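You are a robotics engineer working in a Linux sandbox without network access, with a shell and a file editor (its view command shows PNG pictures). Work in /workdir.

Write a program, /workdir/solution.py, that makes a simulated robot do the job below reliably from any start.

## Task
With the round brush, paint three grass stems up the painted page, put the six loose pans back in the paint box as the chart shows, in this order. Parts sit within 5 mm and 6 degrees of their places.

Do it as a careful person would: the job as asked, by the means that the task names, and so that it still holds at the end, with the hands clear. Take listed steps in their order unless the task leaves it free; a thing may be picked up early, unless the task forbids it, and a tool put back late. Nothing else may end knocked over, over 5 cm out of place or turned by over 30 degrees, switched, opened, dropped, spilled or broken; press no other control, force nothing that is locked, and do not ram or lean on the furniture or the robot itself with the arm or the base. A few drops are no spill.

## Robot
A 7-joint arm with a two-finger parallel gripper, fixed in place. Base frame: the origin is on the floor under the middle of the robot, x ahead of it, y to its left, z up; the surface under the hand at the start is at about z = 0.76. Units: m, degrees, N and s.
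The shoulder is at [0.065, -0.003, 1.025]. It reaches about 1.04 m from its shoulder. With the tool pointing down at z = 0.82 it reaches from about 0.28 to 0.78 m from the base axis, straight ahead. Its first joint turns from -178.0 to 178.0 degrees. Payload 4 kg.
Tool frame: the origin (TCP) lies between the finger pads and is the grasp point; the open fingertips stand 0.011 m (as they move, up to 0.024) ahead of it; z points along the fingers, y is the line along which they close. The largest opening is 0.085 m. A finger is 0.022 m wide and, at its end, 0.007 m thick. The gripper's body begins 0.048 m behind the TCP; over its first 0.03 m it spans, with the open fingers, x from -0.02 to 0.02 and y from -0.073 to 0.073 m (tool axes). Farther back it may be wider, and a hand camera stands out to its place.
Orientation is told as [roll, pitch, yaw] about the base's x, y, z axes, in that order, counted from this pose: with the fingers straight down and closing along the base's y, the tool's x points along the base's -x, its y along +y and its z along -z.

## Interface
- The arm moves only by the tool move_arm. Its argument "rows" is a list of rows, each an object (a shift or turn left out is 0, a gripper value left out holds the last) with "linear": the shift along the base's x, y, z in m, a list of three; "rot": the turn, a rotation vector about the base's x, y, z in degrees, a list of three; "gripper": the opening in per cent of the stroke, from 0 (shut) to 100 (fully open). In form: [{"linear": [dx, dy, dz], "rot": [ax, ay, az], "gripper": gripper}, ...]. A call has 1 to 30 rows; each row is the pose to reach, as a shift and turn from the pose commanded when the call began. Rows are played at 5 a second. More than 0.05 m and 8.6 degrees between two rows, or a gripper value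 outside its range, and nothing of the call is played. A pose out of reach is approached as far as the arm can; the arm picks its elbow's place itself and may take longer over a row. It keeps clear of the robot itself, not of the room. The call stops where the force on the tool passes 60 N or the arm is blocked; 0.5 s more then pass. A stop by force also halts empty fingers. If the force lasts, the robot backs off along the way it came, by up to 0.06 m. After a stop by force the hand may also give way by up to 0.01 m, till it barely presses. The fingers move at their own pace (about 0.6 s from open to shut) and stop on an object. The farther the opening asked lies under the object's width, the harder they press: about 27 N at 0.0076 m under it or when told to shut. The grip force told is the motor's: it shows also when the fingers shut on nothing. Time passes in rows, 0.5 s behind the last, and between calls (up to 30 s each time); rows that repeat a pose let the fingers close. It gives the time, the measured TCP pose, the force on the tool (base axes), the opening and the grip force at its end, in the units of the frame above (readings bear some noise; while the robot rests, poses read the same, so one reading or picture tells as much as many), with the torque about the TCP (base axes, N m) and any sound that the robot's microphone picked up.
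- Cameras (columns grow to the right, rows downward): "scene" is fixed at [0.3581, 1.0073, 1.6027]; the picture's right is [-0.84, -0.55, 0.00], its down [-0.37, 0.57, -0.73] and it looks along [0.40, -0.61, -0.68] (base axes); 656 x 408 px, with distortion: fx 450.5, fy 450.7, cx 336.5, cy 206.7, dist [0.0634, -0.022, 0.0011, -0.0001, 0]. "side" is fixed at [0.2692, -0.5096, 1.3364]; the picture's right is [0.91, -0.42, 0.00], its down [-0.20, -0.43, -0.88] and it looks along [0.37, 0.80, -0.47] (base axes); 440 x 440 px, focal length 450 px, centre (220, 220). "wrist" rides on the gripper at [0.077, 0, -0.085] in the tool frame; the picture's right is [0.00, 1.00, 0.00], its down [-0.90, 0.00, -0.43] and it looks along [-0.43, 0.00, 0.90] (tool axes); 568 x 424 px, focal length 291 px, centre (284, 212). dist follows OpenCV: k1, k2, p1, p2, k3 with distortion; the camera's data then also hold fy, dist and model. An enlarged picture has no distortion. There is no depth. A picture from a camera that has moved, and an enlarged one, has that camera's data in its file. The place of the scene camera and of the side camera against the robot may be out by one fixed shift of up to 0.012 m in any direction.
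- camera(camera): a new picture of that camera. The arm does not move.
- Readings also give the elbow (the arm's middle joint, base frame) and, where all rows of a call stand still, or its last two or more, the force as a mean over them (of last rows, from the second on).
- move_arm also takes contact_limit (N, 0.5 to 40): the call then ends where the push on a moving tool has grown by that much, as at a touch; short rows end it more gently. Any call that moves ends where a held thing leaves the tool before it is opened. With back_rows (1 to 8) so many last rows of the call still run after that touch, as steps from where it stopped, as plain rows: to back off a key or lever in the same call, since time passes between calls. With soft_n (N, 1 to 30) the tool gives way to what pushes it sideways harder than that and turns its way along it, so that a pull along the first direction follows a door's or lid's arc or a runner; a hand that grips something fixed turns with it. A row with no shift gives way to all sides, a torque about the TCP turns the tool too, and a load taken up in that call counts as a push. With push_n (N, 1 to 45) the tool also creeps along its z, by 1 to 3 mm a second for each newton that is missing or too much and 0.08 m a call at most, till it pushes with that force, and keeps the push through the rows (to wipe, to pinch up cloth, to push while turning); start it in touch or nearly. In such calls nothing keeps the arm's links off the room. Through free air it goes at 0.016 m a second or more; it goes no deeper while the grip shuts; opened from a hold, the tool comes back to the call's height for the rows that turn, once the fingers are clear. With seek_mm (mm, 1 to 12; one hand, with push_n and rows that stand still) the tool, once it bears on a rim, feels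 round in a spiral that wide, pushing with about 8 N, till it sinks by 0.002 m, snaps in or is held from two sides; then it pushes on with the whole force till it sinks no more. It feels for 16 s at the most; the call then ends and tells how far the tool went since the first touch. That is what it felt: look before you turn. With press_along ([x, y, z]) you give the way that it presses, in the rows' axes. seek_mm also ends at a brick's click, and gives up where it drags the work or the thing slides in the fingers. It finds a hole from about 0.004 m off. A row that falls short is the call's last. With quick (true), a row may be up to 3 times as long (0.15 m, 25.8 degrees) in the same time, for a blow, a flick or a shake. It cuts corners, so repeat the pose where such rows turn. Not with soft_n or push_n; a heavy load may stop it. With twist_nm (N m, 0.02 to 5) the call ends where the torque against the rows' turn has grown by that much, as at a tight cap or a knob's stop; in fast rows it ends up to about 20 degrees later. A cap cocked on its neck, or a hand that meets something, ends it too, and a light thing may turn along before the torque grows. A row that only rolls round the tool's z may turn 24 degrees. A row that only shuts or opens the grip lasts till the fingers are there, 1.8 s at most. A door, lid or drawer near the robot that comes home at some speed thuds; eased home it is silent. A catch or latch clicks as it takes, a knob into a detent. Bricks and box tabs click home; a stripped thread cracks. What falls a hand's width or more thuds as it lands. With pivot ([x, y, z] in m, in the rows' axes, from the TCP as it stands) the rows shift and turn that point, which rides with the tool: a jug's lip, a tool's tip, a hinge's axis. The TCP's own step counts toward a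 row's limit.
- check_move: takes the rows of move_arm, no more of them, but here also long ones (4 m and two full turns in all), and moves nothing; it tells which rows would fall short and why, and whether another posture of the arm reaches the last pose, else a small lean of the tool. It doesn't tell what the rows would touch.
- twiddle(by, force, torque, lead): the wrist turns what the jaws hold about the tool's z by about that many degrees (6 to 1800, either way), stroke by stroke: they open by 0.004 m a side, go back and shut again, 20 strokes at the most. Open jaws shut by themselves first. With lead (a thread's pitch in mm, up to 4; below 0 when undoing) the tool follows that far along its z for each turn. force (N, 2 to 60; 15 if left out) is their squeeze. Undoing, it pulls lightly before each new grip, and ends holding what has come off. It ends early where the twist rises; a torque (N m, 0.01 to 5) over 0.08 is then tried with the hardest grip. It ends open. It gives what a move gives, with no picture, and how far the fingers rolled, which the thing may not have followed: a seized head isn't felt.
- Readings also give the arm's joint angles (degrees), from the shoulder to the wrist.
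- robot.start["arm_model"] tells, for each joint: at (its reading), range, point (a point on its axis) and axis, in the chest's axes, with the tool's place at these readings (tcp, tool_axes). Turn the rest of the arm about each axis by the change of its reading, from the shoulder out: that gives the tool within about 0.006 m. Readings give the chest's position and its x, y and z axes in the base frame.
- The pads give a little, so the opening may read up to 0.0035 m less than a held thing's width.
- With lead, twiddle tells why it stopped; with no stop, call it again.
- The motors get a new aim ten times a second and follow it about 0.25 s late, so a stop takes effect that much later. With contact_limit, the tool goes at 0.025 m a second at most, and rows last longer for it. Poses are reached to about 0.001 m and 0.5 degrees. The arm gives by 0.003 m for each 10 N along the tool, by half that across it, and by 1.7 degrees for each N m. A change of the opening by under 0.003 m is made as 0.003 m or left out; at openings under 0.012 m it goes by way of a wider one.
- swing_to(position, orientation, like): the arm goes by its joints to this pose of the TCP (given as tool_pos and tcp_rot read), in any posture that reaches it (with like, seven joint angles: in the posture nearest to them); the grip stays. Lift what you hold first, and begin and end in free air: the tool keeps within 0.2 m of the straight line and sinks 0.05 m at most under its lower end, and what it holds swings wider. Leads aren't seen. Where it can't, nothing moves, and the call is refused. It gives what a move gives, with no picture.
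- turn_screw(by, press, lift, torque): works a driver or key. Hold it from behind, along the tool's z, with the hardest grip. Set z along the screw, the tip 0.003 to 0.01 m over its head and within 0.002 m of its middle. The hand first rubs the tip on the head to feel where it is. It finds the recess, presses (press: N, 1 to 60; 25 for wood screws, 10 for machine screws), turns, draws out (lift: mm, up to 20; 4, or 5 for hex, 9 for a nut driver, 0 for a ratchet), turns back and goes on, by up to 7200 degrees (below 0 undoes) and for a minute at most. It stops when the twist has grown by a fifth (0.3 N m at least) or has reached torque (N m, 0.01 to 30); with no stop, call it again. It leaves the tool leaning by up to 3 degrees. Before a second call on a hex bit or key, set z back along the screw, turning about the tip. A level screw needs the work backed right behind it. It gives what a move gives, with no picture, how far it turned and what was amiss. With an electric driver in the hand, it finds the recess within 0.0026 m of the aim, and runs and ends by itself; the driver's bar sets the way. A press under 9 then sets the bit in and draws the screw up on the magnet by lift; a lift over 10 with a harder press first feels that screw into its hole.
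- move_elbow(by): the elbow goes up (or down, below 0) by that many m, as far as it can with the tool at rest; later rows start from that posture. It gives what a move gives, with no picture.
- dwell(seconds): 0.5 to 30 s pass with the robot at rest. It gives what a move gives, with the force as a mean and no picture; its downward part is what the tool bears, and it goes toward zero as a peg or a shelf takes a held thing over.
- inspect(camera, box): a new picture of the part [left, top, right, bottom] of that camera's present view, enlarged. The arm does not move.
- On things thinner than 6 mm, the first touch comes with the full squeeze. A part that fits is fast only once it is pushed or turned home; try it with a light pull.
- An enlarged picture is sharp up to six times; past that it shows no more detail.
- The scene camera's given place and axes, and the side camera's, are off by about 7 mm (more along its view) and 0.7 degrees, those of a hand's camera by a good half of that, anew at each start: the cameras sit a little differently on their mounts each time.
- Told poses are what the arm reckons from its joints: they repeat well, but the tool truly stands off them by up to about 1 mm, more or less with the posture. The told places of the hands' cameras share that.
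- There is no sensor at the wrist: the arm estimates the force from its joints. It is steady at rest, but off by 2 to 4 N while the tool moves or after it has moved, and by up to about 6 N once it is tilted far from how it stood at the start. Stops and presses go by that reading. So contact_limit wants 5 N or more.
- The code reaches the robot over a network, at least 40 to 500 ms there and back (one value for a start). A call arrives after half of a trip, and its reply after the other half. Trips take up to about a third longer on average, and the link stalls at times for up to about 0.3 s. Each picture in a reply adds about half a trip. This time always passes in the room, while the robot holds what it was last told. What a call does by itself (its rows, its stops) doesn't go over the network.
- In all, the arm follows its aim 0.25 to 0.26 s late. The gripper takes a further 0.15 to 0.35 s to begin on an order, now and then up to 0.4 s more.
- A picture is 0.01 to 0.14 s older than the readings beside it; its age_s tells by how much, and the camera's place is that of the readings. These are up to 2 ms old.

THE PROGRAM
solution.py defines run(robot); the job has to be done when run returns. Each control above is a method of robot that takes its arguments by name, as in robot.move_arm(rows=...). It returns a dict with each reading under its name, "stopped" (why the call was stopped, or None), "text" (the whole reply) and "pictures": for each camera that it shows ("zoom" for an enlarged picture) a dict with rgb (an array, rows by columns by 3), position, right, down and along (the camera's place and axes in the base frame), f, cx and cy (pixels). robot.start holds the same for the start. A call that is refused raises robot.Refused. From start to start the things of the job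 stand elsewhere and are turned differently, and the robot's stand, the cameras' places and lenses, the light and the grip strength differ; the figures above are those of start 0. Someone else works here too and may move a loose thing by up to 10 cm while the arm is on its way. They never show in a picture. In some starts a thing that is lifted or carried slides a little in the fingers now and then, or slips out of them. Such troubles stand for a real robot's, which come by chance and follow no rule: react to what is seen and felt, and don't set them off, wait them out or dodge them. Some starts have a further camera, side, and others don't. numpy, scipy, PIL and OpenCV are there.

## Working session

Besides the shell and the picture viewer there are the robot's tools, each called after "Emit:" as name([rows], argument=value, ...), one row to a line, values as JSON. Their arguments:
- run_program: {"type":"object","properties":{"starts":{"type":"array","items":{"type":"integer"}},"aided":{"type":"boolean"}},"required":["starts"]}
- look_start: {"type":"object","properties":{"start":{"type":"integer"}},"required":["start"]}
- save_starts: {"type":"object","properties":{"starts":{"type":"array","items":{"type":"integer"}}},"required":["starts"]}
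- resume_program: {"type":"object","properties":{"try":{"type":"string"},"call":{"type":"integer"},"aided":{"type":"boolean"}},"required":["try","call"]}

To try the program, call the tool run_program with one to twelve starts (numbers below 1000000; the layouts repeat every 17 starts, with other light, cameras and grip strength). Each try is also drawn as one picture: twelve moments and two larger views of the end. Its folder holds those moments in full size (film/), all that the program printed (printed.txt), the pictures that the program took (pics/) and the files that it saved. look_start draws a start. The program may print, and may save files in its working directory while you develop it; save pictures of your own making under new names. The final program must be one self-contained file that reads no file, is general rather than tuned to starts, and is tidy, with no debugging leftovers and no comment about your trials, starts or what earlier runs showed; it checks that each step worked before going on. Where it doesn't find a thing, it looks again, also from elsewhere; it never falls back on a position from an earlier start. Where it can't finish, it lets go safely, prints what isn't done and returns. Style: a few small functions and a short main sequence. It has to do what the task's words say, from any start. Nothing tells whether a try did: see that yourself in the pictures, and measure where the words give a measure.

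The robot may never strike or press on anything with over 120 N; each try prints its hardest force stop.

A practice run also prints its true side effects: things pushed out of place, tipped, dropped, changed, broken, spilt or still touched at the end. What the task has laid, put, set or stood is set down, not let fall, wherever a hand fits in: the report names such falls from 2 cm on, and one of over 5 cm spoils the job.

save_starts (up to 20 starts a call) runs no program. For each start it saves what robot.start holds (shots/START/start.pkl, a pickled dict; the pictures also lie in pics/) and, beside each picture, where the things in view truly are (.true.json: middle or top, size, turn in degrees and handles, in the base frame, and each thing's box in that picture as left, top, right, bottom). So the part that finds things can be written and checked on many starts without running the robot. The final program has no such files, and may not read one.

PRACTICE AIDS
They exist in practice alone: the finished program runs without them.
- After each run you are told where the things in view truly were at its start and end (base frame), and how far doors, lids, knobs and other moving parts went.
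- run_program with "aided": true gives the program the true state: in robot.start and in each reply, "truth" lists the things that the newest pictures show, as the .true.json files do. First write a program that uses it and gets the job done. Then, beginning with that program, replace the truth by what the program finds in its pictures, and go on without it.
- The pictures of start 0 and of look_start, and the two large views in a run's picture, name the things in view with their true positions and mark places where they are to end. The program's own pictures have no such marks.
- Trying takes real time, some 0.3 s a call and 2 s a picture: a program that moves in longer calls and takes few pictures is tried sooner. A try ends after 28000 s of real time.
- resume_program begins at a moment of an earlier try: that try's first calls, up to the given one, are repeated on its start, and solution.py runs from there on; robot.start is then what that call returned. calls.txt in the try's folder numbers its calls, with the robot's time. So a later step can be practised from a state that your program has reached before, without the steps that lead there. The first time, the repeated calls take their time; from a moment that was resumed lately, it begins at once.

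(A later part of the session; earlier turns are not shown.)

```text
  ~ 393.3 [0.7263, 0.153, 0.812] [0.6, 21.2, 174.7] F [-0.9, -2.1, -0.7] gap 0.0435 q [24, 52, 14, 76, -5, 34, -19]  
  ~ 394.3 [0.7263, 0.1534, 0.8136] [-0.2, 21.3, 174.9] F [0.1, -0.6, -0.1] gap 0.0435 q [23, 51, 13, 76, -5, 33, -18]  
held [ 1.52 -0.79 -1.01] [-0.2  1.3 -0.1] 1.0
  ~ 395.9 [0.7262, 0.1527, 0.8053] [-0.2, 21.3, 174.4] F [-0.6, -1.9, 1.5] gap 0.0435 q [23, 52, 14, 77, -6, 32, -18]  
  ~ 396.9 [0.7257, 0.1534, 0.8064] [-0.2, 21.3, 174.4] F [-0.7, -2.1, 1.3] gap 0.0435 q [24, 52, 14, 77, -6, 32, -18]  
  ~ 400.1 [0.7265, 0.1536, 0.805] [-0.2, 21.2, 174.4] F [-0.5, -1.8, 2.0] gap 0.0435 q [24, 52, 14, 76, -6, 33, -18] stopped in row 12: the force on the tool changed by as much as was asked; the commanded po 
held [ 0.94 -0.46 -1.79] [ 0.1  1.1 -0.2] 1.0
in True [0.4898 0.2949 6.9065] [-0.1388  0.6512  6.1205] 0.3
  ~ 401.5 [0.7259, 0.1535, 0.813] [-0.2, 21.3, 174.4] F [-0.8, -0.9, -0.3] gap 0.0435 q [24, 51, 14, 76, -5, 33, -18]  
  ~ 402.4 [0.7266, 0.1526, 0.8128] [-0.2, 21.3, 174.4] F [-1.3, -0.8, 0.0] gap 0.0435 q [23, 51, 14, 76, -5, 33, -18]  
held [ 0.93 -0.54 -1.78] [-0.1  1.3 -0.2] 1.0
  ~ 403.9 [0.7268, 0.1541, 0.8066] [0.1, 21.0, 174.5] F [-0.7, -1.3, 0.9] gap 0.0435 q [24, 52, 14, 76, -5, 34, -18]  
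  ~ 404.8 [0.7262, 0.1524, 0.8066] [-0.3, 21.4, 174.4] F [-0.3, -1.7, 0.1] gap 0.0435 q [23, 52, 14, 77, -6, 32, -18]  
  ~ 405.8 [0.7271, 0.1528, 0.8052] [-0.2, 21.3, 174.4] F [0.1, -2.4, 0.4] gap 0.0435 q [23, 52, 14, 76, -6, 32, -18]  
  ~ 406.8 [0.7264, 0.1537, 0.8073] [-0.2, 21.4, 174.4] F [-0.2, -2.0, -0.7] gap 0.0435 q [24, 52, 14, 77, -5, 33, -18]  
  ~ 407.7 [0.7261, 0.152, 0.8062] [0.1, 21.0, 175.1] F [-0.5, -2.5, -1.6] gap 0.0435 q [23, 52, 13, 76, -5, 33, -18]  
  ~ 410.7 [0.7268, 0.1527, 0.8047] [0.1, 21.0, 175.1] F [0.2, -1.9, 0.1] gap 0.0435 q [23, 52, 14, 76, -5, 33, -18] stopped in row 11: the force on the tool changed by as much as was asked; the commanded po 
held [ 1.09 -0.77 -1.42] [-0.2  1.3 -0.3] 1.0
in True [ 0.2408 -0.3412  6.6476] [ 0.3249 -0.6104  7.0082] 0.406
  ~ 412.2 [0.7265, 0.1524, 0.8127] [0.1, 21.0, 175.0] F [-1.2, -2.6, -1.1] gap 0.0435 q [23, 51, 14, 76, -5, 34, -18]  
Not done: a pan does not go into its cell
  ~ 415.2 [0.7266, 0.1522, 0.9497] [0.1, 20.9, 175.0] F [-0.2, -2.8, -0.1] gap 0.0435 q [23, 42, 14, 67, -4, 52, -18]

start 5: the program ran to its end; ended at 386 s after 206 calls; force stops 0; side effects: pan scarlet is still touched; picture: runs/016_start5/film.png
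truly, at the start (base frame, m): round brush middle [0.635, 0.494, 0.775], turned 90.0 degrees; painted page middle [0.773, 0.499, 0.769], turned to -0.0 degrees (shut 0.0, open 180.0); orange paint pan middle [0.555, 0.132, 0.765], turned 16.0 degrees; scarlet paint pan middle [0.553, 0.364, 0.765], turned -22.0 degrees; olive green paint pan middle [0.562, 0.249, 0.765], turned -22.0 degrees; lemon yellow paint pan middle [0.57, 0.066, 0.765], turned -9.0 degrees; sky blue paint pan middle [0.578, 0.437, 0.765], turned 1.0 degrees; mint green paint pan middle [0.582, 0.198, 0.765], turned -1.0 degrees; postcard block middle [0.665, -0.045, 0.764], turned -94.0 degrees; white paint pan middle [0.64, 0.172, 0.768], turned -95.0 degrees; blue grey paint pan middle [0.667, 0.167, 0.768], turned -95.0 degrees; mop brush middle [0.738, 0.048, 0.765], turned 1.0 degrees; flat wash brush middle [0.73, 0.075, 0.766], turned -2.0 degrees; paint rag middle [0.67, -0.265, 0.761], its own corners [[0.566, -0.175, 0.761], [0.581, -0.369, 0.761], [0.776, -0.357, 0.762], [0.761, -0.159, 0.761]], 100% lying open; raw umber paint pan middle [0.694, 0.165, 0.768], turned -95.0 degrees; forest green paint pan middle [0.644, 0.216, 0.768], turned -95.0 degrees
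truly, at the end (base frame, m): round brush middle [0.635, 0.495, 0.775], turned 91.0 degrees; painted page middle [0.773, 0.499, 0.769], turned to -0.0 degrees (shut 0.0, open 180.0); orange paint pan middle [0.817, 0.29, 0.768], turned -95.0 degrees; scarlet paint pan middle [0.788, 0.289, 0.926], turned -96.0 degrees; olive green paint pan middle [0.562, 0.249, 0.765], turned -22.0 degrees; lemon yellow paint pan middle [0.57, 0.066, 0.765], turned -9.0 degrees; sky blue paint pan middle [0.578, 0.437, 0.765], turned 1.0 degrees; mint green paint pan middle [0.582, 0.198, 0.765], turned -1.0 degrees; red paint pan middle [0.762, 0.298, 0.768], turned -95.0 degrees; grass green paint pan middle [0.788, 0.244, 0.768], turned -95.0 degrees; lime green paint pan middle [0.757, 0.253, 0.768], turned -96.0 degrees; sap green paint pan middle [0.815, 0.246, 0.768], turned -96.0 degrees; vermilion paint pan middle [0.735, 0.301, 0.768], turned -95.0 degrees; gamboge yellow paint pan middle [0.844, 0.289, 0.768], turned -95.0 degrees; moss green paint pan middle [0.73, 0.255, 0.768], turned -96.0 degrees; deep green paint pan middle [0.842, 0.244, 0.768], turned -95.0 degrees
truly, parts that move: painted page turns from 0 (shut) to 180 (open) degrees: -0 at the start, -0 to -0 on the way, -0 at the end; sketchbook cover turns from 0 (shut) to 180 (open) degrees: 180 at the start, 180 to 180 on the way, 180 at the end; water mister trigger turns from 0 (shut) to 20 (open) degrees: -0 at the start, -0 to -0 on the way, -0 at the end
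 1.5] gap 0.0437 q [30, 63, 18, 50, -16, 46, -22]  
  ~ 361.5 [0.7865, 0.2865, 0.8091] [-7.7, 21.2, 171.9] F [1.7, 0.6, 1.5] gap 0.0437 q [30, 63, 18, 50, -16, 46, -22]  
  ~ 365.5 [0.7878, 0.2871, 0.8056] [-7.7, 21.4, 171.9] F [0.4, 1.4, 5.9] gap 0.0437 q [30, 64, 18, 50, -16, 46, -22]  
held [ 0.54 -0.79 -1.4 ] [-0.4  3.8  0. ] 1.0
in False [0.947  0.6082 4.513 ] [0.9868 1.4286 4.387 ] 2.251
  ~ 366.7 [0.787, 0.2867, 0.8089] [-7.7, 21.2, 171.5] F [0.7, 0.9, -1.9] gap 0.0437 q [30, 63, 18, 50, -16, 46, -22]  
  ~ 367.5 [0.7857, 0.2864, 0.8128] [-8.0, 23.5, 171.8] F [0.5, 0.4, -0.7] gap 0.0437 q [31, 62, 18, 54, -16, 41, -22]  
held [ 0.62 -0.89 -1.07] [-0.6  4.   0. ] 1.0
  ~ 368.6 [0.7857, 0.2867, 0.8087] [-8.3, 23.9, 171.2] F [1.6, 0.6, 2.5] gap 0.0437 q [31, 62, 19, 56, -16, 40, -22]  
  ~ 371.6 [0.786, 0.2866, 0.8063] [-8.2, 23.9, 171.2] F [0.4, 0.3, 3.0] gap 0.0437 q [31, 62, 19, 55, -16, 40, -22] stopped in row 12: the force on the tool changed by as much as was asked; the commanded po 
held [ 0.53 -0.55 -0.87] [-0.8  4.   0.1] 1.0
in True [0.2227 0.1998 5.3225] [0.1644 1.1609 5.4508] 0.317
  ~ 372.7 [0.7857, 0.2864, 0.8142] [-8.2, 23.9, 171.2] F [1.5, 0.8, 0.6] gap 0.0437 q [31, 61, 19, 55, -16, 41, -23]  
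  ~ 373.7 [0.786, 0.2859, 0.8121] [-8.8, 23.7, 170.9] F [2.6, 0.8, 2.2] gap 0.0437 q [30, 61, 18, 55, -16, 40, -22]  
held [ 0.37 -0.42 -1.21] [-0.5  4.   0.1] 1.0
  ~ 374.8 [0.7862, 0.2866, 0.8091] [-8.0, 23.5, 171.3] F [1.0, 1.8, 0.7] gap 0.0437 q [31, 62, 19, 54, -16, 41, -23]  
  ~ 375.6 [0.7858, 0.2855, 0.808] [-8.2, 23.9, 171.2] F [2.5, 1.3, -1.4] gap 0.0437 q [31, 62, 19, 56, -16, 40, -22]  
  ~ 376.4 [0.7859, 0.2855, 0.8089] [-8.2, 23.9, 171.2] F [1.3, 0.2, 0.8] gap 0.0437 q [31, 62, 19, 55, -16, 40, -22]  
  ~ 377.3 [0.7863, 0.2864, 0.8085] [-8.0, 23.5, 171.8] F [1.7, 1.1, 0.9] gap 0.0437 q [30, 62, 18, 54, -16, 41, -22]  
  ~ 378.1 [0.7859, 0.2857, 0.8088] [-8.2, 23.9, 171.2] F [3.0, 0.4, 1.9] gap 0.0437 q [31, 62, 19, 56, -16, 40, -22]  
  ~ 381.9 [0.7864, 0.2861, 0.8054] [-8.2, 24.1, 171.2] F [2.3, 0.2, 5.2] gap 0.0437 q [31, 62, 19, 56, -16, 40, -22]  
held [ 0.66 -0.48 -0.98] [-1.   6.3 -0. ] 1.0
in False [0.4241 0.1733 4.3824] [0.8134 0.669  4.5886] 2.089
  ~ 383.0 [0.7852, 0.286, 0.8082] [-8.2, 23.8, 171.2] F [2.9, 0.1, 1.0] gap 0.0437 q [31, 62, 18, 56, -16, 40, -22]  
Not done: a pan does not go into its cell
  ~ 385.6 [0.7854, 0.2848, 0.9509] [-8.2, 23.9, 171.2] F [1.6, -0.4, -0.6] gap 0.0437 q [30, 54, 20, 45, -13, 58, -24]

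start 6: the program ran to its end; ended at 395 s after 222 calls; force stops 0; side effects: pan sky blue is still touched; picture: runs/016_start6/film.png
truly, at the start (base frame, m): round brush middle [0.581, 0.344, 0.775], turned 89.0 degrees; painted page middle [0.719, 0.347, 0.769], turned to -0.0 degrees (shut 0.0, open 180.0); orange paint pan middle [0.504, -0.009, 0.765], turned -6.0 degrees; scarlet paint pan middle [0.512, 0.212, 0.765], turned -13.0 degrees; olive green paint pan middle [0.507, 0.127, 0.765], turned -12.0 degrees; lemon yellow paint pan middle [0.493, -0.126, 0.765], turned 6.0 degrees; sky blue paint pan middle [0.522, 0.283, 0.765], turned -7.0 degrees; mint green paint pan middle [0.505, 0.043, 0.765], turned 0.0 degrees; crimson paint pan middle [0.602, 0.155, 0.768], turned -95.0 degrees
truly, at the end (base frame, m): round brush middle [0.582, 0.344, 0.775], turned 89.0 degrees; painted page middle [0.719, 0.347, 0.769], turned to -0.0 degrees (shut 0.0, open 180.0); orange paint pan middle [0.768, 0.14, 0.768], turned -95.0 degrees; scarlet paint pan middle [0.739, 0.142, 0.768], turned -95.0 degrees; olive green paint pan middle [0.507, 0.127, 0.765], turned -12.0 degrees; lemon yellow paint pan middle [0.493, -0.126, 0.765], turned 6.0 degrees; sky blue paint pan middle [0.725, 0.052, 0.924], turned -95.0 degrees; mint green paint pan middle [0.505, 0.043, 0.765], turned 0.0 degrees; pale blue paint pan middle [0.758, 0.044, 0.768], turned -94.0 degrees; grass green paint pan middle [0.738, 0.091, 0.768], turned -94.0 degrees; lilac paint pan middle [0.727, 0.007, 0.768], turned -95.0 degrees; viridian paint pan middle [0.677, 0.057, 0.768], turned -95.0 degrees; pink paint pan middle [0.7, 0.01, 0.768], turned -96.0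 degrees; paint box middle [0.693, 0.078, 0.771], turned -95.0 degrees; lime green paint pan middle [0.708, 0.102, 0.768], turned -95.0 degrees; paint box lid middle [0.693, 0.077, 0.77], turned -95.0 degrees
truly, parts that move: painted page turns from 0 (shut) to 180 (open) degrees: -0 at the start, -0 to -0 on the way, -0 at the end; sketchbook cover turns from 0 (shut) to 180 (open) degrees: 180 at the start, 180 to 180 on the way, 180 at the end; water mister trigger turns from 0 (shut) to 20 (open) degrees: -0 at the start, -0 to -0 on the way, -0 at the end
3.0 [0.7235, 0.0521, 0.8053] [0.0, 20.9, 174.6] F [-0.3, -0.3, 0.5] gap 0.0437 q [12, 49, 10, 82, -7, 29, -6]  
  ~ 373.8 [0.7239, 0.0509, 0.8053] [0.0, 20.9, 174.1] F [-0.2, -0.4, 0.0] gap 0.0437 q [12, 49, 11, 82, -8, 29, -7]  
  ~ 377.2 [0.7251, 0.0508, 0.8037] [-0.3, 21.0, 174.1] F [-0.8, -0.7, 0.9] gap 0.0437 q [12, 50, 10, 82, -8, 29, -6] stopped in row 14: the force on the tool changed by as much as was asked; the commanded po 
held [ 1.21  0.19 -0.96] [ 0.3  0.9 -0.4] 1.0
in True [ 1.1467 -0.2977  5.6724] [ 1.0183 -0.2897  5.6083] 0.56
  ~ 378.3 [0.7238, 0.0509, 0.8111] [-0.2, 20.9, 174.1] F [0.6, -0.3, -0.7] gap 0.0437 q [12, 49, 10, 82, -8, 30, -7]  
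  ~ 379.3 [0.7246, 0.0511, 0.8122] [-0.2, 20.9, 174.1] F [0.1, -0.6, -1.1] gap 0.0437 q [12, 49, 10, 81, -7, 30, -7]  
held [ 1.13  0.08 -0.86] [ 0.2  0.8 -0.3] 1.0
  ~ 380.4 [0.7245, 0.0512, 0.8066] [0.4, 20.6, 174.8] F [-0.3, -0.3, -0.2] gap 0.0437 q [12, 50, 11, 81, -7, 30, -6]  
  ~ 383.4 [0.7244, 0.051, 0.804] [0.4, 20.6, 174.8] F [-0.4, -0.1, 1.4] gap 0.0437 q [12, 50, 11, 81, -7, 30, -6] stopped in row 12: the force on the tool changed by as much as was asked; the commanded po 
held [ 1.54  0.4  -0.74] [ 0.2  0.9 -0.3] 1.0
in True [ 0.1045 -0.4409  5.9508] [ 0.4714 -0.1768  6.0675] 0.332
  ~ 384.6 [0.7241, 0.0511, 0.8105] [0.4, 20.6, 174.8] F [-0.1, 0.2, -0.1] gap 0.0437 q [12, 49, 11, 81, -7, 30, -6]  
  ~ 385.4 [0.7237, 0.051, 0.8131] [0.3, 21.1, 174.7] F [0.4, 0.1, -0.1] gap 0.0437 q [12, 49, 11, 82, -7, 30, -6]  
held [ 1.37  0.27 -0.83] [-0.   1.  -0.3] 1.0
  ~ 386.5 [0.7242, 0.0525, 0.8052] [0.3, 21.1, 174.3] F [0.7, 0.0, -0.7] gap 0.0437 q [13, 49, 11, 82, -7, 29, -7]  
  ~ 387.4 [0.7242, 0.0502, 0.8062] [-0.3, 20.9, 174.0] F [0.3, 0.4, -0.6] gap 0.0437 q [12, 49, 10, 82, -7, 29, -6]  
  ~ 388.2 [0.7242, 0.0509, 0.805] [-0.3, 21.0, 174.5] F [0.0, 0.3, -0.4] gap 0.0437 q [12, 49, 10, 82, -7, 29, -6]  
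  ~ 391.0 [0.7241, 0.0512, 0.8036] [-0.3, 20.9, 174.5] F [0.0, 0.3, 1.4] gap 0.0437 q [12, 50, 10, 82, -7, 29, -6] stopped in row 11: the force on the tool changed by as much as was asked; the commanded po 
held [ 1.58  0.11 -0.77] [ 0.1  1.  -0.3] 1.0
in True [ 0.1258 -0.0218  5.6059] [ 0.3079 -0.055   5.668 ] 0.418
  ~ 392.1 [0.7238, 0.0512, 0.8114] [-0.2, 20.9, 174.6] F [0.5, 0.2, -0.2] gap 0.0437 q [12, 49, 10, 82, -7, 30, -6]  
Not done: a pan does not go into its cell
  ~ 395.3 [0.7235, 0.0514, 0.949] [-0.3, 20.9, 174.6] F [0.0, -0.6, -0.1] gap 0.0437 q [12, 39, 12, 73, -5, 48, -7]

start 7: the program ran to its end; ended at 45 s after 20 calls; force stops 0; side effects: none; picture: runs/016_start7/film.png
truly, at the start (base frame, m): round brush middle [0.635, 0.457, 0.775], turned 88.0 degrees; painted page middle [0.773, 0.458, 0.769], turned to -0.0 degrees (shut 0.0, open 180.0); orange paint pan middle [0.563, 0.054, 0.765], turned -8.0 degrees; scarlet paint pan middle [0.558, 0.315, 0.765], turned 4.0 degrees; olive green paint pan middle [0.56, 0.211, 0.765], turned -20.0 degrees; lemon yellow paint pan middle [0.583, -0.005, 0.765], turned 9.0 degrees; sky blue paint pan middle [0.579, 0.377, 0.765], turned -1.0 degrees; mint green paint pan middle [0.575, 0.143, 0.765], turned 9.0 degrees
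truly, at the end (base frame, m): round brush middle [0.635, 0.457, 0.775], turned 88.0 degrees; painted page middle [0.773, 0.458, 0.769], turned to -0.0 degrees (shut 0.0, open 180.0); orange paint pan middle [0.563, 0.054, 0.765], turned -8.0 degrees; scarlet paint pan middle [0.558, 0.315, 0.765], turned 4.0 degrees; olive green paint pan middle [0.56, 0.211, 0.765], turned -20.0 degrees; lemon yellow paint pan middle [0.583, -0.005, 0.765], turned 9.0 degrees; sky blue paint pan middle [0.579, 0.377, 0.765], turned -1.0 degrees; mint green paint pan middle [0.575, 0.143, 0.765], turned 9.0 degrees; crimson paint pan middle [0.652, 0.255, 0.768], turned -95.0 degrees; sketchbook middle [0.773, 0.462, 0.769], turned -91.0 degrees; rose madder paint pan middle [0.679, 0.254, 0.768], turned -95.0 degrees; carmine paint pan middle [0.706, 0.249, 0.768], turned -95.0 degrees; ochre yellow paint pan middle [0.648, 0.211, 0.768], turned -95.0 degrees; vermilion paint pan middle [0.734, 0.249, 0.768], turned -95.0 degrees; red paint pan middle [0.761, 0.246, 0.768], turned -95.0 degrees; moss green paint pan middle [0.73, 0.203, 0.768], turned -95.0 degrees
truly, parts that move: painted page turns from 0 (shut) to 180 (open) degrees: -0 at the start, -0 to -0 on the way, -0 at the end
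  ~ 1.3 [0.3211, 0.2775, 1.0985] [0.0, 0.0, 0.0] F [0.0, -0.1, 0.0] gap 0.0851 q [44, 10, -3, 86, 0, 84, 133]  
  ~ 11.5 [0.6599, 0.2197, 1.1412] [0.0, 25.3, 179.8] F [0.0, 0.1, 0.1] gap 0.0851 q [23, 29, -4, 56, 14, 73, -28]  
paint box 0 [0.7381 0.1799 0.773 ] -6.0 0.787
  ~ 15.1 [0.7018, 0.1843, 0.9698] [0.2, 5.0, 174.1] F [0.7, -0.2, 0.7] gap 0.0851 q [15, 52, -5, 40, 6, 84, -25]  
  ~ 18.2 [0.6237, 0.1919, 0.9349] [-0.1, 30.1, 173.8] F [-0.8, 0.1, 0.4] gap 0.0851 q [27, 30, 0, 97, 32, 31, -57]  
  ~ 21.2 [0.6837, 0.1044, 0.9509] [-0.1, 21.8, -125.9] F [0.3, 0.2, -0.5] gap 0.0851 q [-25, 51, -58, 71, 32, 60, 28]  
mount [ 0.29 -3.33 -0.76  0.15  0.14  0.16  2.55 -0.94  0.22] 74 [0.1749 0.8594 0.    ]
floor [0.06 0.06 0.07 0.07 0.08 0.1  0.34 0.37 0.37] [(2, 2), (1, 0), (2, 0), (3, 2), (5, 1), (6, 1), (7, 3), (6, 3), (2, 3)]
box [0.7405 0.1787 0.773 ] -5.783 green [0.7563 0.1997 0.773 ]
painted page 0 [0.765  0.4275 0.769 ] 0.0 0.514
water jar 0 [0.951 0.011 0.806] 0.0 0.569
  ~ 31.7 [0.4868, 0.4, 1.129] [0.0, 20.0, -180.0] F [0.6, 0.5, -0.6] gap 0.0851 q [34, 32, -36, 56, 36, 87, -63]  
water jar 1 [0.405 0.245 0.806] 0.0 0.322
  ~ 36.0 [0.4848, 0.0018, 1.1281] [0.0, 19.9, -179.9] F [0.9, -0.3, 0.5] gap 0.0851 q [-24, 2, -25, 93, 1, 65, -1]  
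water jar 2 [0.405 0.155 0.806] 0.0 0.32
  ~ 39.2 [0.6656, -0.0012, 1.1288] [0.0, 20.0, -180.0] F [1.0, -0.4, -0.8] gap 0.0851 q [-13, 28, -25, 60, 14, 74, -8]  
water jar 3 [0.954 0.017 0.806] 0.0 0.503
  ~ 42.9 [0.6058, 0.4199, 1.1291] [0.2, 20.0, -180.0] F [0.4, -0.7, 0.6] gap 0.0851 q [41, 50, -17, 18, 29, 99, -43]  
water jar 4 [0.927 0.062 0.806] 0.0 0.352
Not done: the water jar was not found

start 8: the program ran to its end; ended at 397 s after 223 calls; force stops 0; side effects: pan sky blue is still touched; picture: runs/016_start8/film.png
truly, at the start (base frame, m): round brush middle [0.519, 0.4, 0.775], turned 93.0 degrees; painted page middle [0.657, 0.412, 0.769], turned to -0.0 degrees (shut 0.0, open 180.0); orange paint pan middle [0.466, 0.025, 0.765], turned 18.0 degrees; scarlet paint pan middle [0.478, 0.233, 0.765], turned -7.0 degrees; olive green paint pan middle [0.457, 0.177, 0.765], turned 2.0 degrees; lemon yellow paint pan middle [0.45, -0.037, 0.765], turned 18.0 degrees; sky blue paint pan middle [0.459, 0.323, 0.765], turned -3.0 degrees; mint green paint pan middle [0.45, 0.105, 0.765], turned -9.0 degrees; postcard block middle [0.565, -0.145, 0.764], turned -94.0 degrees; white paint pan middle [0.54, 0.072, 0.768], turned -95.0 degrees; blue grey paint pan middle [0.567, 0.067, 0.768], turned -95.0 degrees; flat wash brush middle [0.63, -0.025, 0.766], turned -2.0 degrees; mop brush middle [0.638, -0.052, 0.765], turned 1.0 degrees; raw umber paint pan middle [0.594, 0.065, 0.768], turned -95.0 degrees; forest green paint pan middle [0.544, 0.116, 0.768], turned -95.0 degrees; burnt sienna paint pan middle [0.621, 0.062, 0.768], turned -95.0 degrees
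truly, at the end (base frame, m): round brush middle [0.518, 0.399, 0.775], turned 92.0 degrees; painted page middle [0.657, 0.412, 0.769], turned to -0.0 degrees (shut 0.0, open 180.0); orange paint pan middle [0.716, 0.191, 0.768], turned -96.0 degrees; scarlet paint pan middle [0.688, 0.193, 0.768], turned -96.0 degrees; olive green paint pan middle [0.457, 0.177, 0.765], turned 2.0 degrees; lemon yellow paint pan middle [0.45, -0.037, 0.765], turned 18.0 degrees; sky blue paint pan middle [0.677, 0.1, 0.926], turned -95.0 degrees; mint green paint pan middle [0.45, 0.105, 0.765], turned -9.0 degrees; pale blue paint pan middle [0.708, 0.099, 0.768], turned -95.0 degrees; lilac paint pan middle [0.677, 0.056, 0.768], turned -96.0 degrees; grass green paint pan middle [0.684, 0.146, 0.768], turned -94.0 degrees; pink paint pan middle [0.65, 0.06, 0.768], turned -96.0 degrees; viridian paint pan middle [0.626, 0.107, 0.768], turned -95.0 degrees; paint box middle [0.643, 0.127, 0.771], turned -95.0 degrees; violet paint pan middle [0.704, 0.055, 0.768], turned -96.0 degrees; lime green paint pan middle [0.657, 0.151, 0.768], turned -95.0 degrees
truly, parts that move: painted page turns from 0 (shut) to 180 (open) degrees: -0 at the start, -0 to -0 on the way, -0 at the end; sketchbook cover turns from 0 (shut) to 180 (open) degrees: 180 at the start, 180 to 180 on the way, 180 at the end; water mister trigger turns from 0 (shut) to 20 (open) degrees: -0 at the start, -0 to -0 on the way, -0 at the end
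 1.0
  ~ 376.4 [0.6778, 0.1005, 0.806] [0.0, 20.8, 174.2] F [-1.6, 1.2, 2.1] gap 0.0436 q [28, 48, 27, 91, -29, 27, 5]  
  ~ 377.3 [0.6762, 0.102, 0.8049] [-0.1, 21.4, 174.6] F [-1.4, 1.0, 1.3] gap 0.0436 q [28, 47, 26, 92, -29, 26, 6]  
  ~ 378.1 [0.6771, 0.1012, 0.8049] [-0.1, 21.4, 174.6] F [-1.5, 0.8, 0.8] gap 0.0436 q [28, 47, 26, 92, -29, 26, 6]  
  ~ 381.0 [0.6777, 0.1012, 0.8038] [-0.1, 21.3, 174.6] F [-0.6, 0.9, 2.1] gap 0.0436 q [28, 47, 26, 92, -29, 26, 6] stopped in row 11: the force on the tool changed by as much as was asked; the commanded po 
held [ 0.43 -1.29 -0.32] [-0.   1.1 -0.2] 1.0
in True [ 0.8398 -0.0648  5.7609] [ 0.5404 -0.0334  6.0624] 0.195
  ~ 382.2 [0.677, 0.101, 0.8114] [-0.1, 21.4, 174.6] F [-1.6, 2.0, 0.1] gap 0.0436 q [28, 47, 26, 91, -29, 27, 6]  
  ~ 383.1 [0.677, 0.1008, 0.811] [-0.5, 20.9, 173.9] F [-0.9, 2.2, 0.2] gap 0.0436 q [28, 47, 26, 91, -29, 28, 5]  
held [ 0.69 -0.78 -0.53] [-0.1  1.1 -0.2] 0.964
  ~ 384.2 [0.6776, 0.1014, 0.8059] [0.3, 21.1, 174.8] F [-1.2, 2.2, 1.4] gap 0.0436 q [28, 47, 27, 91, -28, 27, 5]  
  ~ 385.1 [0.6766, 0.1006, 0.805] [-0.2, 21.4, 174.1] F [-1.0, 2.6, 0.0] gap 0.0436 q [28, 47, 26, 92, -29, 26, 5]  
  ~ 387.9 [0.6771, 0.1004, 0.8039] [-0.1, 21.3, 174.1] F [-1.0, 2.5, 1.5] gap 0.0436 q [28, 47, 26, 92, -29, 26, 5] stopped in row 11: the force on the tool changed by as much as was asked; the commanded po 
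held [ 0.71 -1.12 -0.74] [-0.   1.2 -0.1] 1.0
in True [ 0.1785 -0.406   5.8758] [ 0.3029 -0.7288  5.6698] 0.108
  ~ 389.1 [0.6766, 0.1002, 0.8117] [-0.1, 21.4, 174.1] F [-1.7, 1.3, -0.6] gap 0.0436 q [28, 47, 27, 92, -28, 27, 5]  
  ~ 389.9 [0.6767, 0.1016, 0.8113] [-0.1, 20.8, 174.5] F [-1.4, 0.2, 0.6] gap 0.0436 q [28, 47, 27, 91, -28, 28, 5]  
held [ 0.29 -0.86 -0.28] [ 0.2  1.  -0.3] 1.0
  ~ 391.1 [0.6774, 0.1012, 0.8055] [0.3, 21.3, 174.6] F [-0.4, 1.0, 0.5] gap 0.0436 q [28, 47, 26, 91, -28, 26, 5]  
  ~ 393.5 [0.6777, 0.1012, 0.8037] [0.3, 21.2, 174.6] F [-1.1, 1.5, 2.6] gap 0.0436 q [28, 48, 26, 91, -28, 26, 5] stopped in row 9: the force on the tool changed by as much as was asked; the commanded pos 
held [ 0.46 -1.05 -0.57] [ 0.2  1.  -0.2] 1.0
in True [0.3143 0.2608 5.6223] [0.5363 0.073  5.342 ] 0.171
  ~ 394.7 [0.677, 0.1011, 0.8111] [0.3, 21.2, 174.6] F [-0.6, 1.2, -0.3] gap 0.0436 q [28, 47, 27, 91, -28, 27, 5]  
Not done: a pan does not go into its cell
  ~ 397.3 [0.6773, 0.1004, 0.9506] [0.3, 21.3, 174.6] F [-1.0, 0.3, 0.2] gap 0.0436 q [32, 36, 34, 83, -20, 46, -1]

start 9: the program ran to its end; ended at 431 s after 239 calls; force stops 0; side effects: pan sky blue is still touched; picture: runs/016_start9/film.png
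truly, at the start (base frame, m): round brush middle [0.516, 0.447, 0.775], turned 87.0 degrees; painted page middle [0.655, 0.445, 0.769], turned to -0.0 degrees (shut 0.0, open 180.0); orange paint pan middle [0.478, 0.077, 0.765], turned 15.0 degrees; scarlet paint pan middle [0.443, 0.317, 0.765], turned 3.0 degrees; olive green paint pan middle [0.445, 0.231, 0.765], turned -2.0 degrees; lemon yellow paint pan middle [0.485, 0.005, 0.765], turned 8.0 degrees; sky blue paint pan middle [0.467, 0.385, 0.765], turned -10.0 degrees; mint green paint pan middle [0.48, 0.144, 0.765], turned -7.0 degrees; crimson paint pan middle [0.552, 0.255, 0.768], turned -95.0 degrees
truly, at the end (base frame, m): round brush middle [0.517, 0.445, 0.775], turned 87.0 degrees; painted page middle [0.655, 0.445, 0.769], turned to -0.0 degrees (shut 0.0, open 180.0); orange paint pan middle [0.716, 0.241, 0.768], turned -96.0 degrees; scarlet paint pan middle [0.689, 0.245, 0.768], turned -95.0 degrees; olive green paint pan middle [0.445, 0.231, 0.765], turned -2.0 degrees; lemon yellow paint pan middle [0.485, 0.005, 0.765], turned 8.0 degrees; sky blue paint pan middle [0.676, 0.152, 0.926], turned -95.0 degrees; mint green paint pan middle [0.48, 0.144, 0.765], turned -7.0 degrees; pale blue paint pan middle [0.708, 0.147, 0.768], turned -94.0 degrees; grass green paint pan middle [0.687, 0.193, 0.768], turned -95.0 degrees; lilac paint pan middle [0.677, 0.107, 0.768], turned -95.0 degrees; pink paint pan middle [0.649, 0.11, 0.768], turned -95.0 degrees; viridian paint pan middle [0.626, 0.158, 0.768], turned -95.0 degrees; paint box middle [0.643, 0.178, 0.771], turned -95.0 degrees; lime green paint pan middle [0.658, 0.202, 0.768], turned -95.0 degrees; paint box lid middle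 [0.643, 0.177, 0.77], turned -95.0 degrees
truly, parts that move: painted page turns from 0 (shut) to 180 (open) degrees: -0 at the start, -0 to -0 on the way, -0 at the end; sketchbook cover turns from 0 (shut) to 180 (open) degrees: 180 at the start, 180 to 180 on the way, 180 at the end; water mister trigger turns from 0 (shut) to 20 (open) degrees: -0 at the start, -0 to -0 on the way, -0 at the end
  
  ~ 410.1 [0.6765, 0.1526, 0.8059] [0.2, 22.1, 174.7] F [0.3, 1.3, 1.1] gap 0.0435 q [39, 51, 37, 90, -39, 30, 8]  
  ~ 410.9 [0.6767, 0.1528, 0.8063] [-0.5, 21.7, 175.0] F [0.2, -0.9, -0.3] gap 0.0435 q [38, 50, 36, 89, -40, 30, 8]  
  ~ 411.8 [0.6756, 0.1535, 0.8051] [0.2, 22.1, 174.7] F [-0.2, 0.8, -2.9] gap 0.0435 q [39, 51, 37, 90, -39, 30, 8]  
  ~ 414.3 [0.6759, 0.1537, 0.8036] [0.1, 22.1, 174.7] F [-0.8, 0.4, 1.1] gap 0.0435 q [39, 51, 37, 90, -40, 30, 8] stopped in row 9: the force on the tool changed by as much as was asked; the commanded pos 
held [-0.69 -0.31 -1.29] [ 0.2  2.2 -0.2] 1.0
in True [-0.2923  0.6095  5.5532] [-0.1591  0.0942  5.4139] 0.136
  ~ 415.3 [0.6754, 0.1531, 0.8113] [0.2, 22.1, 174.7] F [-0.5, -0.1, -0.6] gap 0.0435 q [40, 50, 37, 90, -39, 31, 7]  
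  ~ 416.2 [0.6766, 0.1542, 0.8127] [0.2, 22.1, 174.7] F [-0.2, -0.6, 0.1] gap 0.0435 q [40, 50, 37, 89, -39, 31, 7]  
held [-0.6  -0.13 -1.47] [ 0.2  2.  -0.2] 1.0
  ~ 417.5 [0.6757, 0.1537, 0.8058] [0.2, 22.1, 175.2] F [-0.6, 1.5, 1.2] gap 0.0435 q [39, 50, 36, 90, -39, 30, 8]  
  ~ 420.2 [0.6757, 0.1534, 0.8037] [0.1, 22.1, 175.2] F [-0.9, 0.4, 2.9] gap 0.0435 q [39, 51, 36, 90, -39, 30, 8] stopped in row 11: the force on the tool changed by as much as was asked; the commanded po 
held [-0.41  0.03 -1.55] [ 0.3  1.8 -0.2] 1.0
in True [-0.2731 -0.0609  5.5793] [-0.0414  0.1283  5.5049] 0.371
  ~ 421.3 [0.6755, 0.1536, 0.8109] [0.1, 22.1, 175.2] F [-1.1, 0.6, 0.7] gap 0.0435 q [39, 50, 37, 90, -39, 30, 8]  
  ~ 422.2 [0.6758, 0.1529, 0.8131] [0.4, 21.7, 174.9] F [-1.0, 1.1, 1.5] gap 0.0435 q [40, 50, 38, 89, -38, 32, 6]  
held [-0.48  0.27 -0.58] [ 0.1  2.1 -0.1] 1.0
  ~ 423.3 [0.6763, 0.1532, 0.806] [-0.2, 22.4, 174.7] F [-0.6, 0.3, 1.6] gap 0.0435 q [39, 50, 36, 90, -39, 29, 8]  
  ~ 424.1 [0.6761, 0.1532, 0.8046] [0.4, 21.7, 174.9] F [-1.2, -0.3, 1.8] gap 0.0435 q [39, 51, 37, 89, -39, 30, 7]  
  ~ 427.8 [0.676, 0.1531, 0.8029] [0.0, 21.9, 174.8] F [-1.4, 0.6, 0.6] gap 0.0435 q [39, 51, 36, 90, -39, 30, 7] stopped in row 14: the force on the tool changed by as much as was asked; the commanded po 
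held [-0.38  0.02 -0.78] [ 1.   2.4 -0.1] 1.0
in True [0.1912 0.0875 4.8395] [ 0.2087 -0.1261  4.6413] 1.092
  ~ 428.9 [0.6755, 0.1532, 0.8105] [0.5, 21.8, 175.0] F [-0.4, 0.0, 1.0] gap 0.0435 q [40, 50, 37, 89, -38, 31, 6]  
Not done: a pan does not go into its cell
  ~ 431.4 [0.6761, 0.1528, 0.9508] [0.5, 21.9, 175.0] F [-0.4, 0.8, 1.0] gap 0.0435 q [44, 41, 46, 81, -29, 50, 0]

start 10: the program ran to its end; ended at 448 s after 243 calls; force stops 0; side effects: none; picture: runs/016_start10/film.png
truly, at the start (base frame, m): round brush middle [0.63, 0.353, 0.775], turned 87.0 degrees; painted page middle [0.768, 0.35, 0.769], turned to -0.0 degrees (shut 0.0, open 180.0); orange paint pan middle [0.576, -0.044, 0.765], turned -20.0 degrees; scarlet paint pan middle [0.571, 0.187, 0.765], turned 14.0 degrees; olive green paint pan middle [0.562, 0.115, 0.765], turned -12.0 degrees; lemon yellow paint pan middle [0.559, -0.104, 0.765], turned 9.0 degrees; sky blue paint pan middle [0.581, 0.25, 0.765], turned -6.0 degrees; mint green paint pan middle [0.547, 0.056, 0.765], turned -3.0 degrees; crimson paint pan middle [0.652, 0.155, 0.768], turned -95.0 degrees; ochre yellow paint pan middle [0.648, 0.111, 0.768], turned -95.0 degrees
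truly, at the end (base frame, m): round brush middle [0.629, 0.353, 0.775], turned 87.0 degrees; painted page middle [0.768, 0.35, 0.769], turned to -0.0 degrees (shut 0.0, open 180.0); orange paint pan middle [0.817, 0.14, 0.768], turned -96.0 degrees; scarlet paint pan middle [0.789, 0.143, 0.768], turned -95.0 degrees; olive green paint pan middle [0.704, 0.104, 0.768], turned -95.0 degrees; lemon yellow paint pan middle [0.676, 0.11, 0.768], turned -95.0 degrees; sky blue paint pan middle [0.782, 0.052, 0.768], turned -95.0 degrees; mint green paint pan middle [0.754, 0.055, 0.768], turned -95.0 degrees; ochre yellow paint pan middle [0.649, 0.112, 0.768], turned -95.0 degrees; rose madder paint pan middle [0.68, 0.154, 0.768], turned -95.0 degrees; pine green paint pan middle [0.672, 0.063, 0.768], turned -95.0 degrees; carmine paint pan middle [0.708, 0.149, 0.768], turned -94.0 degrees; crimson paint pan middle [0.653, 0.156, 0.768], turned -95.0 degrees; forest green paint pan middle [0.645, 0.067, 0.768], turned -95.0 degrees; black paint pan middle [0.699, 0.06, 0.768], turned -95.0 degrees; moss green paint pan middle [0.731, 0.104, 0.768], turned -96.0 degrees
truly, parts that move: painted page turns from 0 (shut) to 180 (open) degrees: -0 at the start, -0 to -0 on the way, -0 at the end; sketchbook cover turns from 0 (shut) to 180 (open) degrees: 180 at the start, 180 to 180 on the way, 180 at the end; water mister trigger turns from 0 (shut) to 20 (open) degrees: -0 at the start, -0 to -0 on the way, -0 at the end
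F [-0.1, -1.2, -0.9] gap 0.0437 q [30, 51, 27, 86, -20, 28, -4]  
held [-0.78 -0.24 -0.14] [ 3.7  1.9 -0.6] 0.964
in False [-0.36   -0.1271  0.8077] [-0.5799 -0.15    0.4002] 0.084
  ~ 418.4 [0.704, 0.1065, 0.8001] [4.1, 21.8, 176.3] F [0.0, 0.3, 0.0] gap 0.0437 q [29, 51, 27, 84, -20, 29, -4]  
  ~ 420.1 [0.704, 0.1066, 0.8001] [4.1, 21.8, 176.3] F [-0.1, 0.3, -0.1] gap 0.0493 q [29, 51, 27, 84, -20, 29, -4]  
  ~ 421.2 [0.7036, 0.1066, 0.8224] [4.1, 21.8, 176.3] F [-1.0, -0.4, -1.7] gap 0.0493 q [30, 49, 29, 84, -21, 32, -3]  
seated [ 1.1 -0.4  0.3] 2.2 -0.3 0.929
cell 6 1
  ~ 425.0 [0.5585, -0.1052, 0.8293] [0.3, 20.1, -81.2] F [1.0, 1.0, -1.7] gap 0.0493 q [-37, 50, -26, 80, 2, 62, 115]  
  ~ 426.6 [0.5593, -0.1055, 0.83] [0.0, 19.9, -81.1] F [0.2, 0.7, -0.8] gap 0.0563 q [-36, 50, -26, 80, 2, 62, 115]  
pan [ 0.5584 -0.1037  0.77  ] 98.498 0.964 9.705
  ~ 428.1 [0.5583, -0.1031, 0.797] [-0.1, 19.9, -81.7] F [0.6, -0.2, -0.9] gap 0.0563 q [-36, 53, -26, 82, 3, 58, 115]  
  ~ 429.5 [0.5583, -0.1031, 0.7898] [-0.1, 19.9, -81.7] F [-0.1, 0.8, -0.7] gap 0.0563 q [-36, 53, -25, 82, 3, 57, 115]  
  ~ 431.7 [0.5583, -0.1032, 0.79] [-0.1, 19.9, -81.7] F [-0.4, 0.6, -0.8] gap 0.0437 q [-36, 53, -25, 82, 3, 57, 115]  
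  ~ 432.8 [0.5585, -0.1037, 0.8162] [-0.1, 19.9, -81.7] F [1.0, -1.0, -0.7] gap 0.0437 q [-36, 51, -26, 81, 2, 60, 114]  
  ~ 436.4 [0.6107, 0.1142, 0.816] [0.1, 19.8, 174.7] F [-0.1, 0.5, -1.8] gap 0.0437 q [32, 41, 26, 103, -26, 22, 3]  
     0 1 [28.   0.2] -5.4 0.96
     0 -1 [-26.5   2.1] -5.2 1.0
     1 1 [ 0.4 47.3] -5.5 0.96
     1 -1 [  0.6 -43.6] -5.2 1.0
  ~ 437.8 [0.6766, 0.1076, 0.8105] [-0.2, 19.9, 174.2] F [-1.3, 0.1, -0.7] gap 0.0437 q [29, 47, 27, 90, -28, 30, 4]  
held [-1.89  0.04 -0.73] [-0.1  1.4  0. ] 0.893
  ~ 439.0 [0.6774, 0.1088, 0.8056] [0.0, 21.4, 174.2] F [-1.2, 1.2, -2.7] gap 0.0437 q [29, 48, 27, 91, -28, 26, 4]  
  ~ 442.9 [0.6776, 0.1097, 0.7984] [-0.1, 21.4, 174.2] F [-0.7, 0.9, -2.0] gap 0.0437 q [29, 48, 26, 91, -29, 26, 4]  
held [-1.72 -0.29 -0.49] [0.2 1.3 0. ] 1.0
in False [0.1618 1.0653 0.3544] [0.2318 0.7427 0.5981] 0.314
  ~ 444.7 [0.6775, 0.1097, 0.7983] [0.0, 21.4, 174.2] F [-0.7, 0.9, -2.0] gap 0.0493 q [29, 48, 26, 91, -29, 26, 4]  
  ~ 446.0 [0.6781, 0.1089, 0.8203] [-0.1, 21.4, 174.2] F [1.4, 1.2, 0.8] gap 0.0493 q [30, 46, 28, 90, -28, 28, 3]  
seated [2.6 1.5 4.6] 18.2 1.8 0.393
  ~ 448.4 [0.6775, 0.1091, 0.9499] [-0.1, 21.4, 174.2] F [-0.1, 2.8, -1.6] gap 0.0493 q [33, 37, 34, 82, -20, 46, -2]

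start 11: the program ran to its end; ended at 456 s after 251 calls; force stops 0; side effects: none; picture: runs/016_start11/film.png
truly, at the start (base frame, m): round brush middle [0.615, 0.497, 0.775], turned 92.0 degrees; painted page middle [0.753, 0.507, 0.769], turned to -0.0 degrees (shut 0.0, open 180.0); orange paint pan middle [0.565, 0.136, 0.765], turned 10.0 degrees; scarlet paint pan middle [0.558, 0.336, 0.765], turned 6.0 degrees; olive green paint pan middle [0.559, 0.259, 0.765], turned 18.0 degrees; lemon yellow paint pan middle [0.551, 0.056, 0.765], turned 15.0 degrees; sky blue paint pan middle [0.552, 0.419, 0.765], turned 4.0 degrees; mint green paint pan middle [0.568, 0.195, 0.765], turned 0.0 degrees; postcard block middle [0.665, -0.045, 0.764], turned -94.0 degrees; white paint pan middle [0.64, 0.172, 0.768], turned -95.0 degrees; blue grey paint pan middle [0.667, 0.167, 0.768], turned -95.0 degrees; mop brush middle [0.738, 0.048, 0.765], turned 1.0 degrees; flat wash brush middle [0.73, 0.075, 0.766], turned -2.0 degrees; raw umber paint pan middle [0.694, 0.165, 0.768], turned -95.0 degrees; forest green paint pan middle [0.644, 0.216, 0.768], turned -95.0 degrees; burnt sienna paint pan middle [0.721, 0.162, 0.768], turned -95.0 degrees
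truly, at the end (base frame, m): round brush middle [0.615, 0.497, 0.775], turned 91.0 degrees; painted page middle [0.753, 0.507, 0.769], turned to -0.0 degrees (shut 0.0, open 180.0); orange paint pan middle [0.816, 0.288, 0.768], turned -96.0 degrees; scarlet paint pan middle [0.788, 0.294, 0.768], turned -96.0 degrees; olive green paint pan middle [0.703, 0.255, 0.768], turned -95.0 degrees; lemon yellow paint pan middle [0.676, 0.258, 0.768], turned -95.0 degrees; sky blue paint pan middle [0.781, 0.202, 0.768], turned -96.0 degrees; mint green paint pan middle [0.753, 0.206, 0.768], turned -95.0 degrees; ochre yellow paint pan middle [0.649, 0.261, 0.768], turned -95.0 degrees; pine green paint pan middle [0.672, 0.213, 0.768], turned -95.0 degrees; rose madder paint pan middle [0.68, 0.302, 0.768], turned -95.0 degrees; forest green paint pan middle [0.645, 0.217, 0.768], turned -95.0 degrees; black paint pan middle [0.699, 0.21, 0.768], turned -95.0 degrees; carmine paint pan middle [0.708, 0.299, 0.768], turned -95.0 degrees; crimson paint pan middle [0.653, 0.306, 0.768], turned -95.0 degrees; moss green paint pan middle [0.731, 0.254, 0.768], turned -95.0 degrees
truly, parts that move: painted page turns from 0 (shut) to 180 (open) degrees: -0 at the start, -0 to -0 on the way, -0 at the end; sketchbook cover turns from 0 (shut) to 180 (open) degrees: 180 at the start, 180 to 180 on the way, 180 at the end; water mister trigger turns from 0 (shut) to 20 (open) degrees: -0 at the start, -0 to -0 on the way, -0 at the end
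 -1.5] gap 0.0435 q [44, 57, 32, 71, -17, 40, -22]  
held [-1.42  1.59 -1.68] [ 2.7  1.7 -0.3] 0.964
in False [-0.2191  0.6575  0.2393] [-0.1692  0.7544  0.2024] 1.269
  ~ 425.0 [0.7046, 0.257, 0.7999] [4.3, 21.8, 176.8] F [0.5, -0.8, -2.6] gap 0.0435 q [43, 58, 31, 70, -17, 40, -22]  
  ~ 426.7 [0.7045, 0.2571, 0.7998] [4.3, 21.8, 176.8] F [0.4, -0.9, -2.6] gap 0.0493 q [43, 58, 31, 70, -17, 40, -22]  
  ~ 427.7 [0.7052, 0.2574, 0.8225] [4.3, 21.9, 176.8] F [1.5, -0.3, -1.4] gap 0.0493 q [43, 56, 32, 70, -16, 43, -22]  
seated [ 1.3 -0.2  0.2] 2.8 0.3 0.964
cell 6 1
  ~ 431.3 [0.5514, 0.0594, 0.8297] [0.1, 19.8, -74.5] F [0.5, 0.7, -1.2] gap 0.0493 q [-22, 48, -30, 88, 3, 54, 103]  
  ~ 432.7 [0.551, 0.0593, 0.8296] [0.0, 19.8, -74.6] F [-0.7, -0.1, -1.4] gap 0.0563 q [-22, 48, -30, 88, 4, 54, 103]  
pan [0.5508 0.0584 0.77  ] 104.785 0.964 10.06
  ~ 434.6 [0.5512, 0.0582, 0.7986] [0.2, 19.8, -75.0] F [0.9, 1.6, -2.3] gap 0.0563 q [-22, 50, -30, 90, 4, 50, 103]  
  ~ 436.1 [0.5513, 0.0581, 0.7901] [0.1, 19.8, -75.0] F [0.4, 1.3, -0.7] gap 0.0563 q [-22, 51, -29, 90, 5, 49, 103]  
  ~ 438.4 [0.5513, 0.0581, 0.7902] [0.1, 19.8, -75.0] F [0.6, 1.1, -0.5] gap 0.0435 q [-22, 51, -29, 90, 5, 49, 103]  
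  ~ 439.5 [0.5512, 0.0586, 0.816] [0.2, 19.8, -75.1] F [1.9, 0.0, -1.9] gap 0.0435 q [-22, 49, -30, 89, 4, 52, 103]  
  ~ 443.0 [0.611, 0.2652, 0.8159] [0.0, 20.1, 174.9] F [3.1, -0.3, -1.6] gap 0.0435 q [51, 48, 33, 90, -24, 32, -17]  
     0 1 [27.2 -0.2] -4.9 1.0
     0 -1 [-27.1   1.2] -5.2 1.0
     1 1 [-0.3 46.3] -5.4 1.0
     1 -1 [ -0.  -44.3] -5.2 1.0
  ~ 444.9 [0.6752, 0.2594, 0.8109] [0.1, 19.7, 174.5] F [1.2, -2.1, -0.4] gap 0.0435 q [44, 54, 32, 77, -24, 39, -17]  
held [-0.94  1.73 -1.23] [ 0.4  1.2 -0.2] 0.929
  ~ 446.5 [0.6763, 0.2582, 0.8066] [0.2, 21.1, 174.5] F [1.1, -2.1, -1.2] gap 0.0435 q [45, 54, 32, 78, -24, 36, -17]  
  ~ 451.2 [0.6764, 0.2579, 0.7981] [0.2, 21.1, 174.5] F [1.1, -1.4, 0.9] gap 0.0435 q [45, 54, 32, 79, -24, 35, -17]  
held [-0.75  1.62 -1.2 ] [ 0.2  0.9 -0.2] 0.857
in False [ 0.0171 -0.4368 -0.0402] [ 0.2119 -0.474  -0.0033] 0.172
  ~ 452.8 [0.6765, 0.258, 0.7969] [0.2, 21.1, 174.5] F [0.7, 0.2, -0.7] gap 0.0493 q [45, 55, 32, 79, -24, 35, -17]  
  ~ 453.7 [0.6758, 0.2585, 0.8195] [0.2, 21.1, 174.5] F [-0.1, -0.8, -1.0] gap 0.0493 q [45, 53, 33, 78, -23, 38, -17]  
seated [ 4.7  0.6 10.5] 35.3 -4.1 0.25
  ~ 456.0 [0.6761, 0.2575, 0.9504] [0.2, 21.1, 174.5] F [0.8, -0.9, -1.1] gap 0.0493 q [46, 44, 38, 69, -19, 55, -19]
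```

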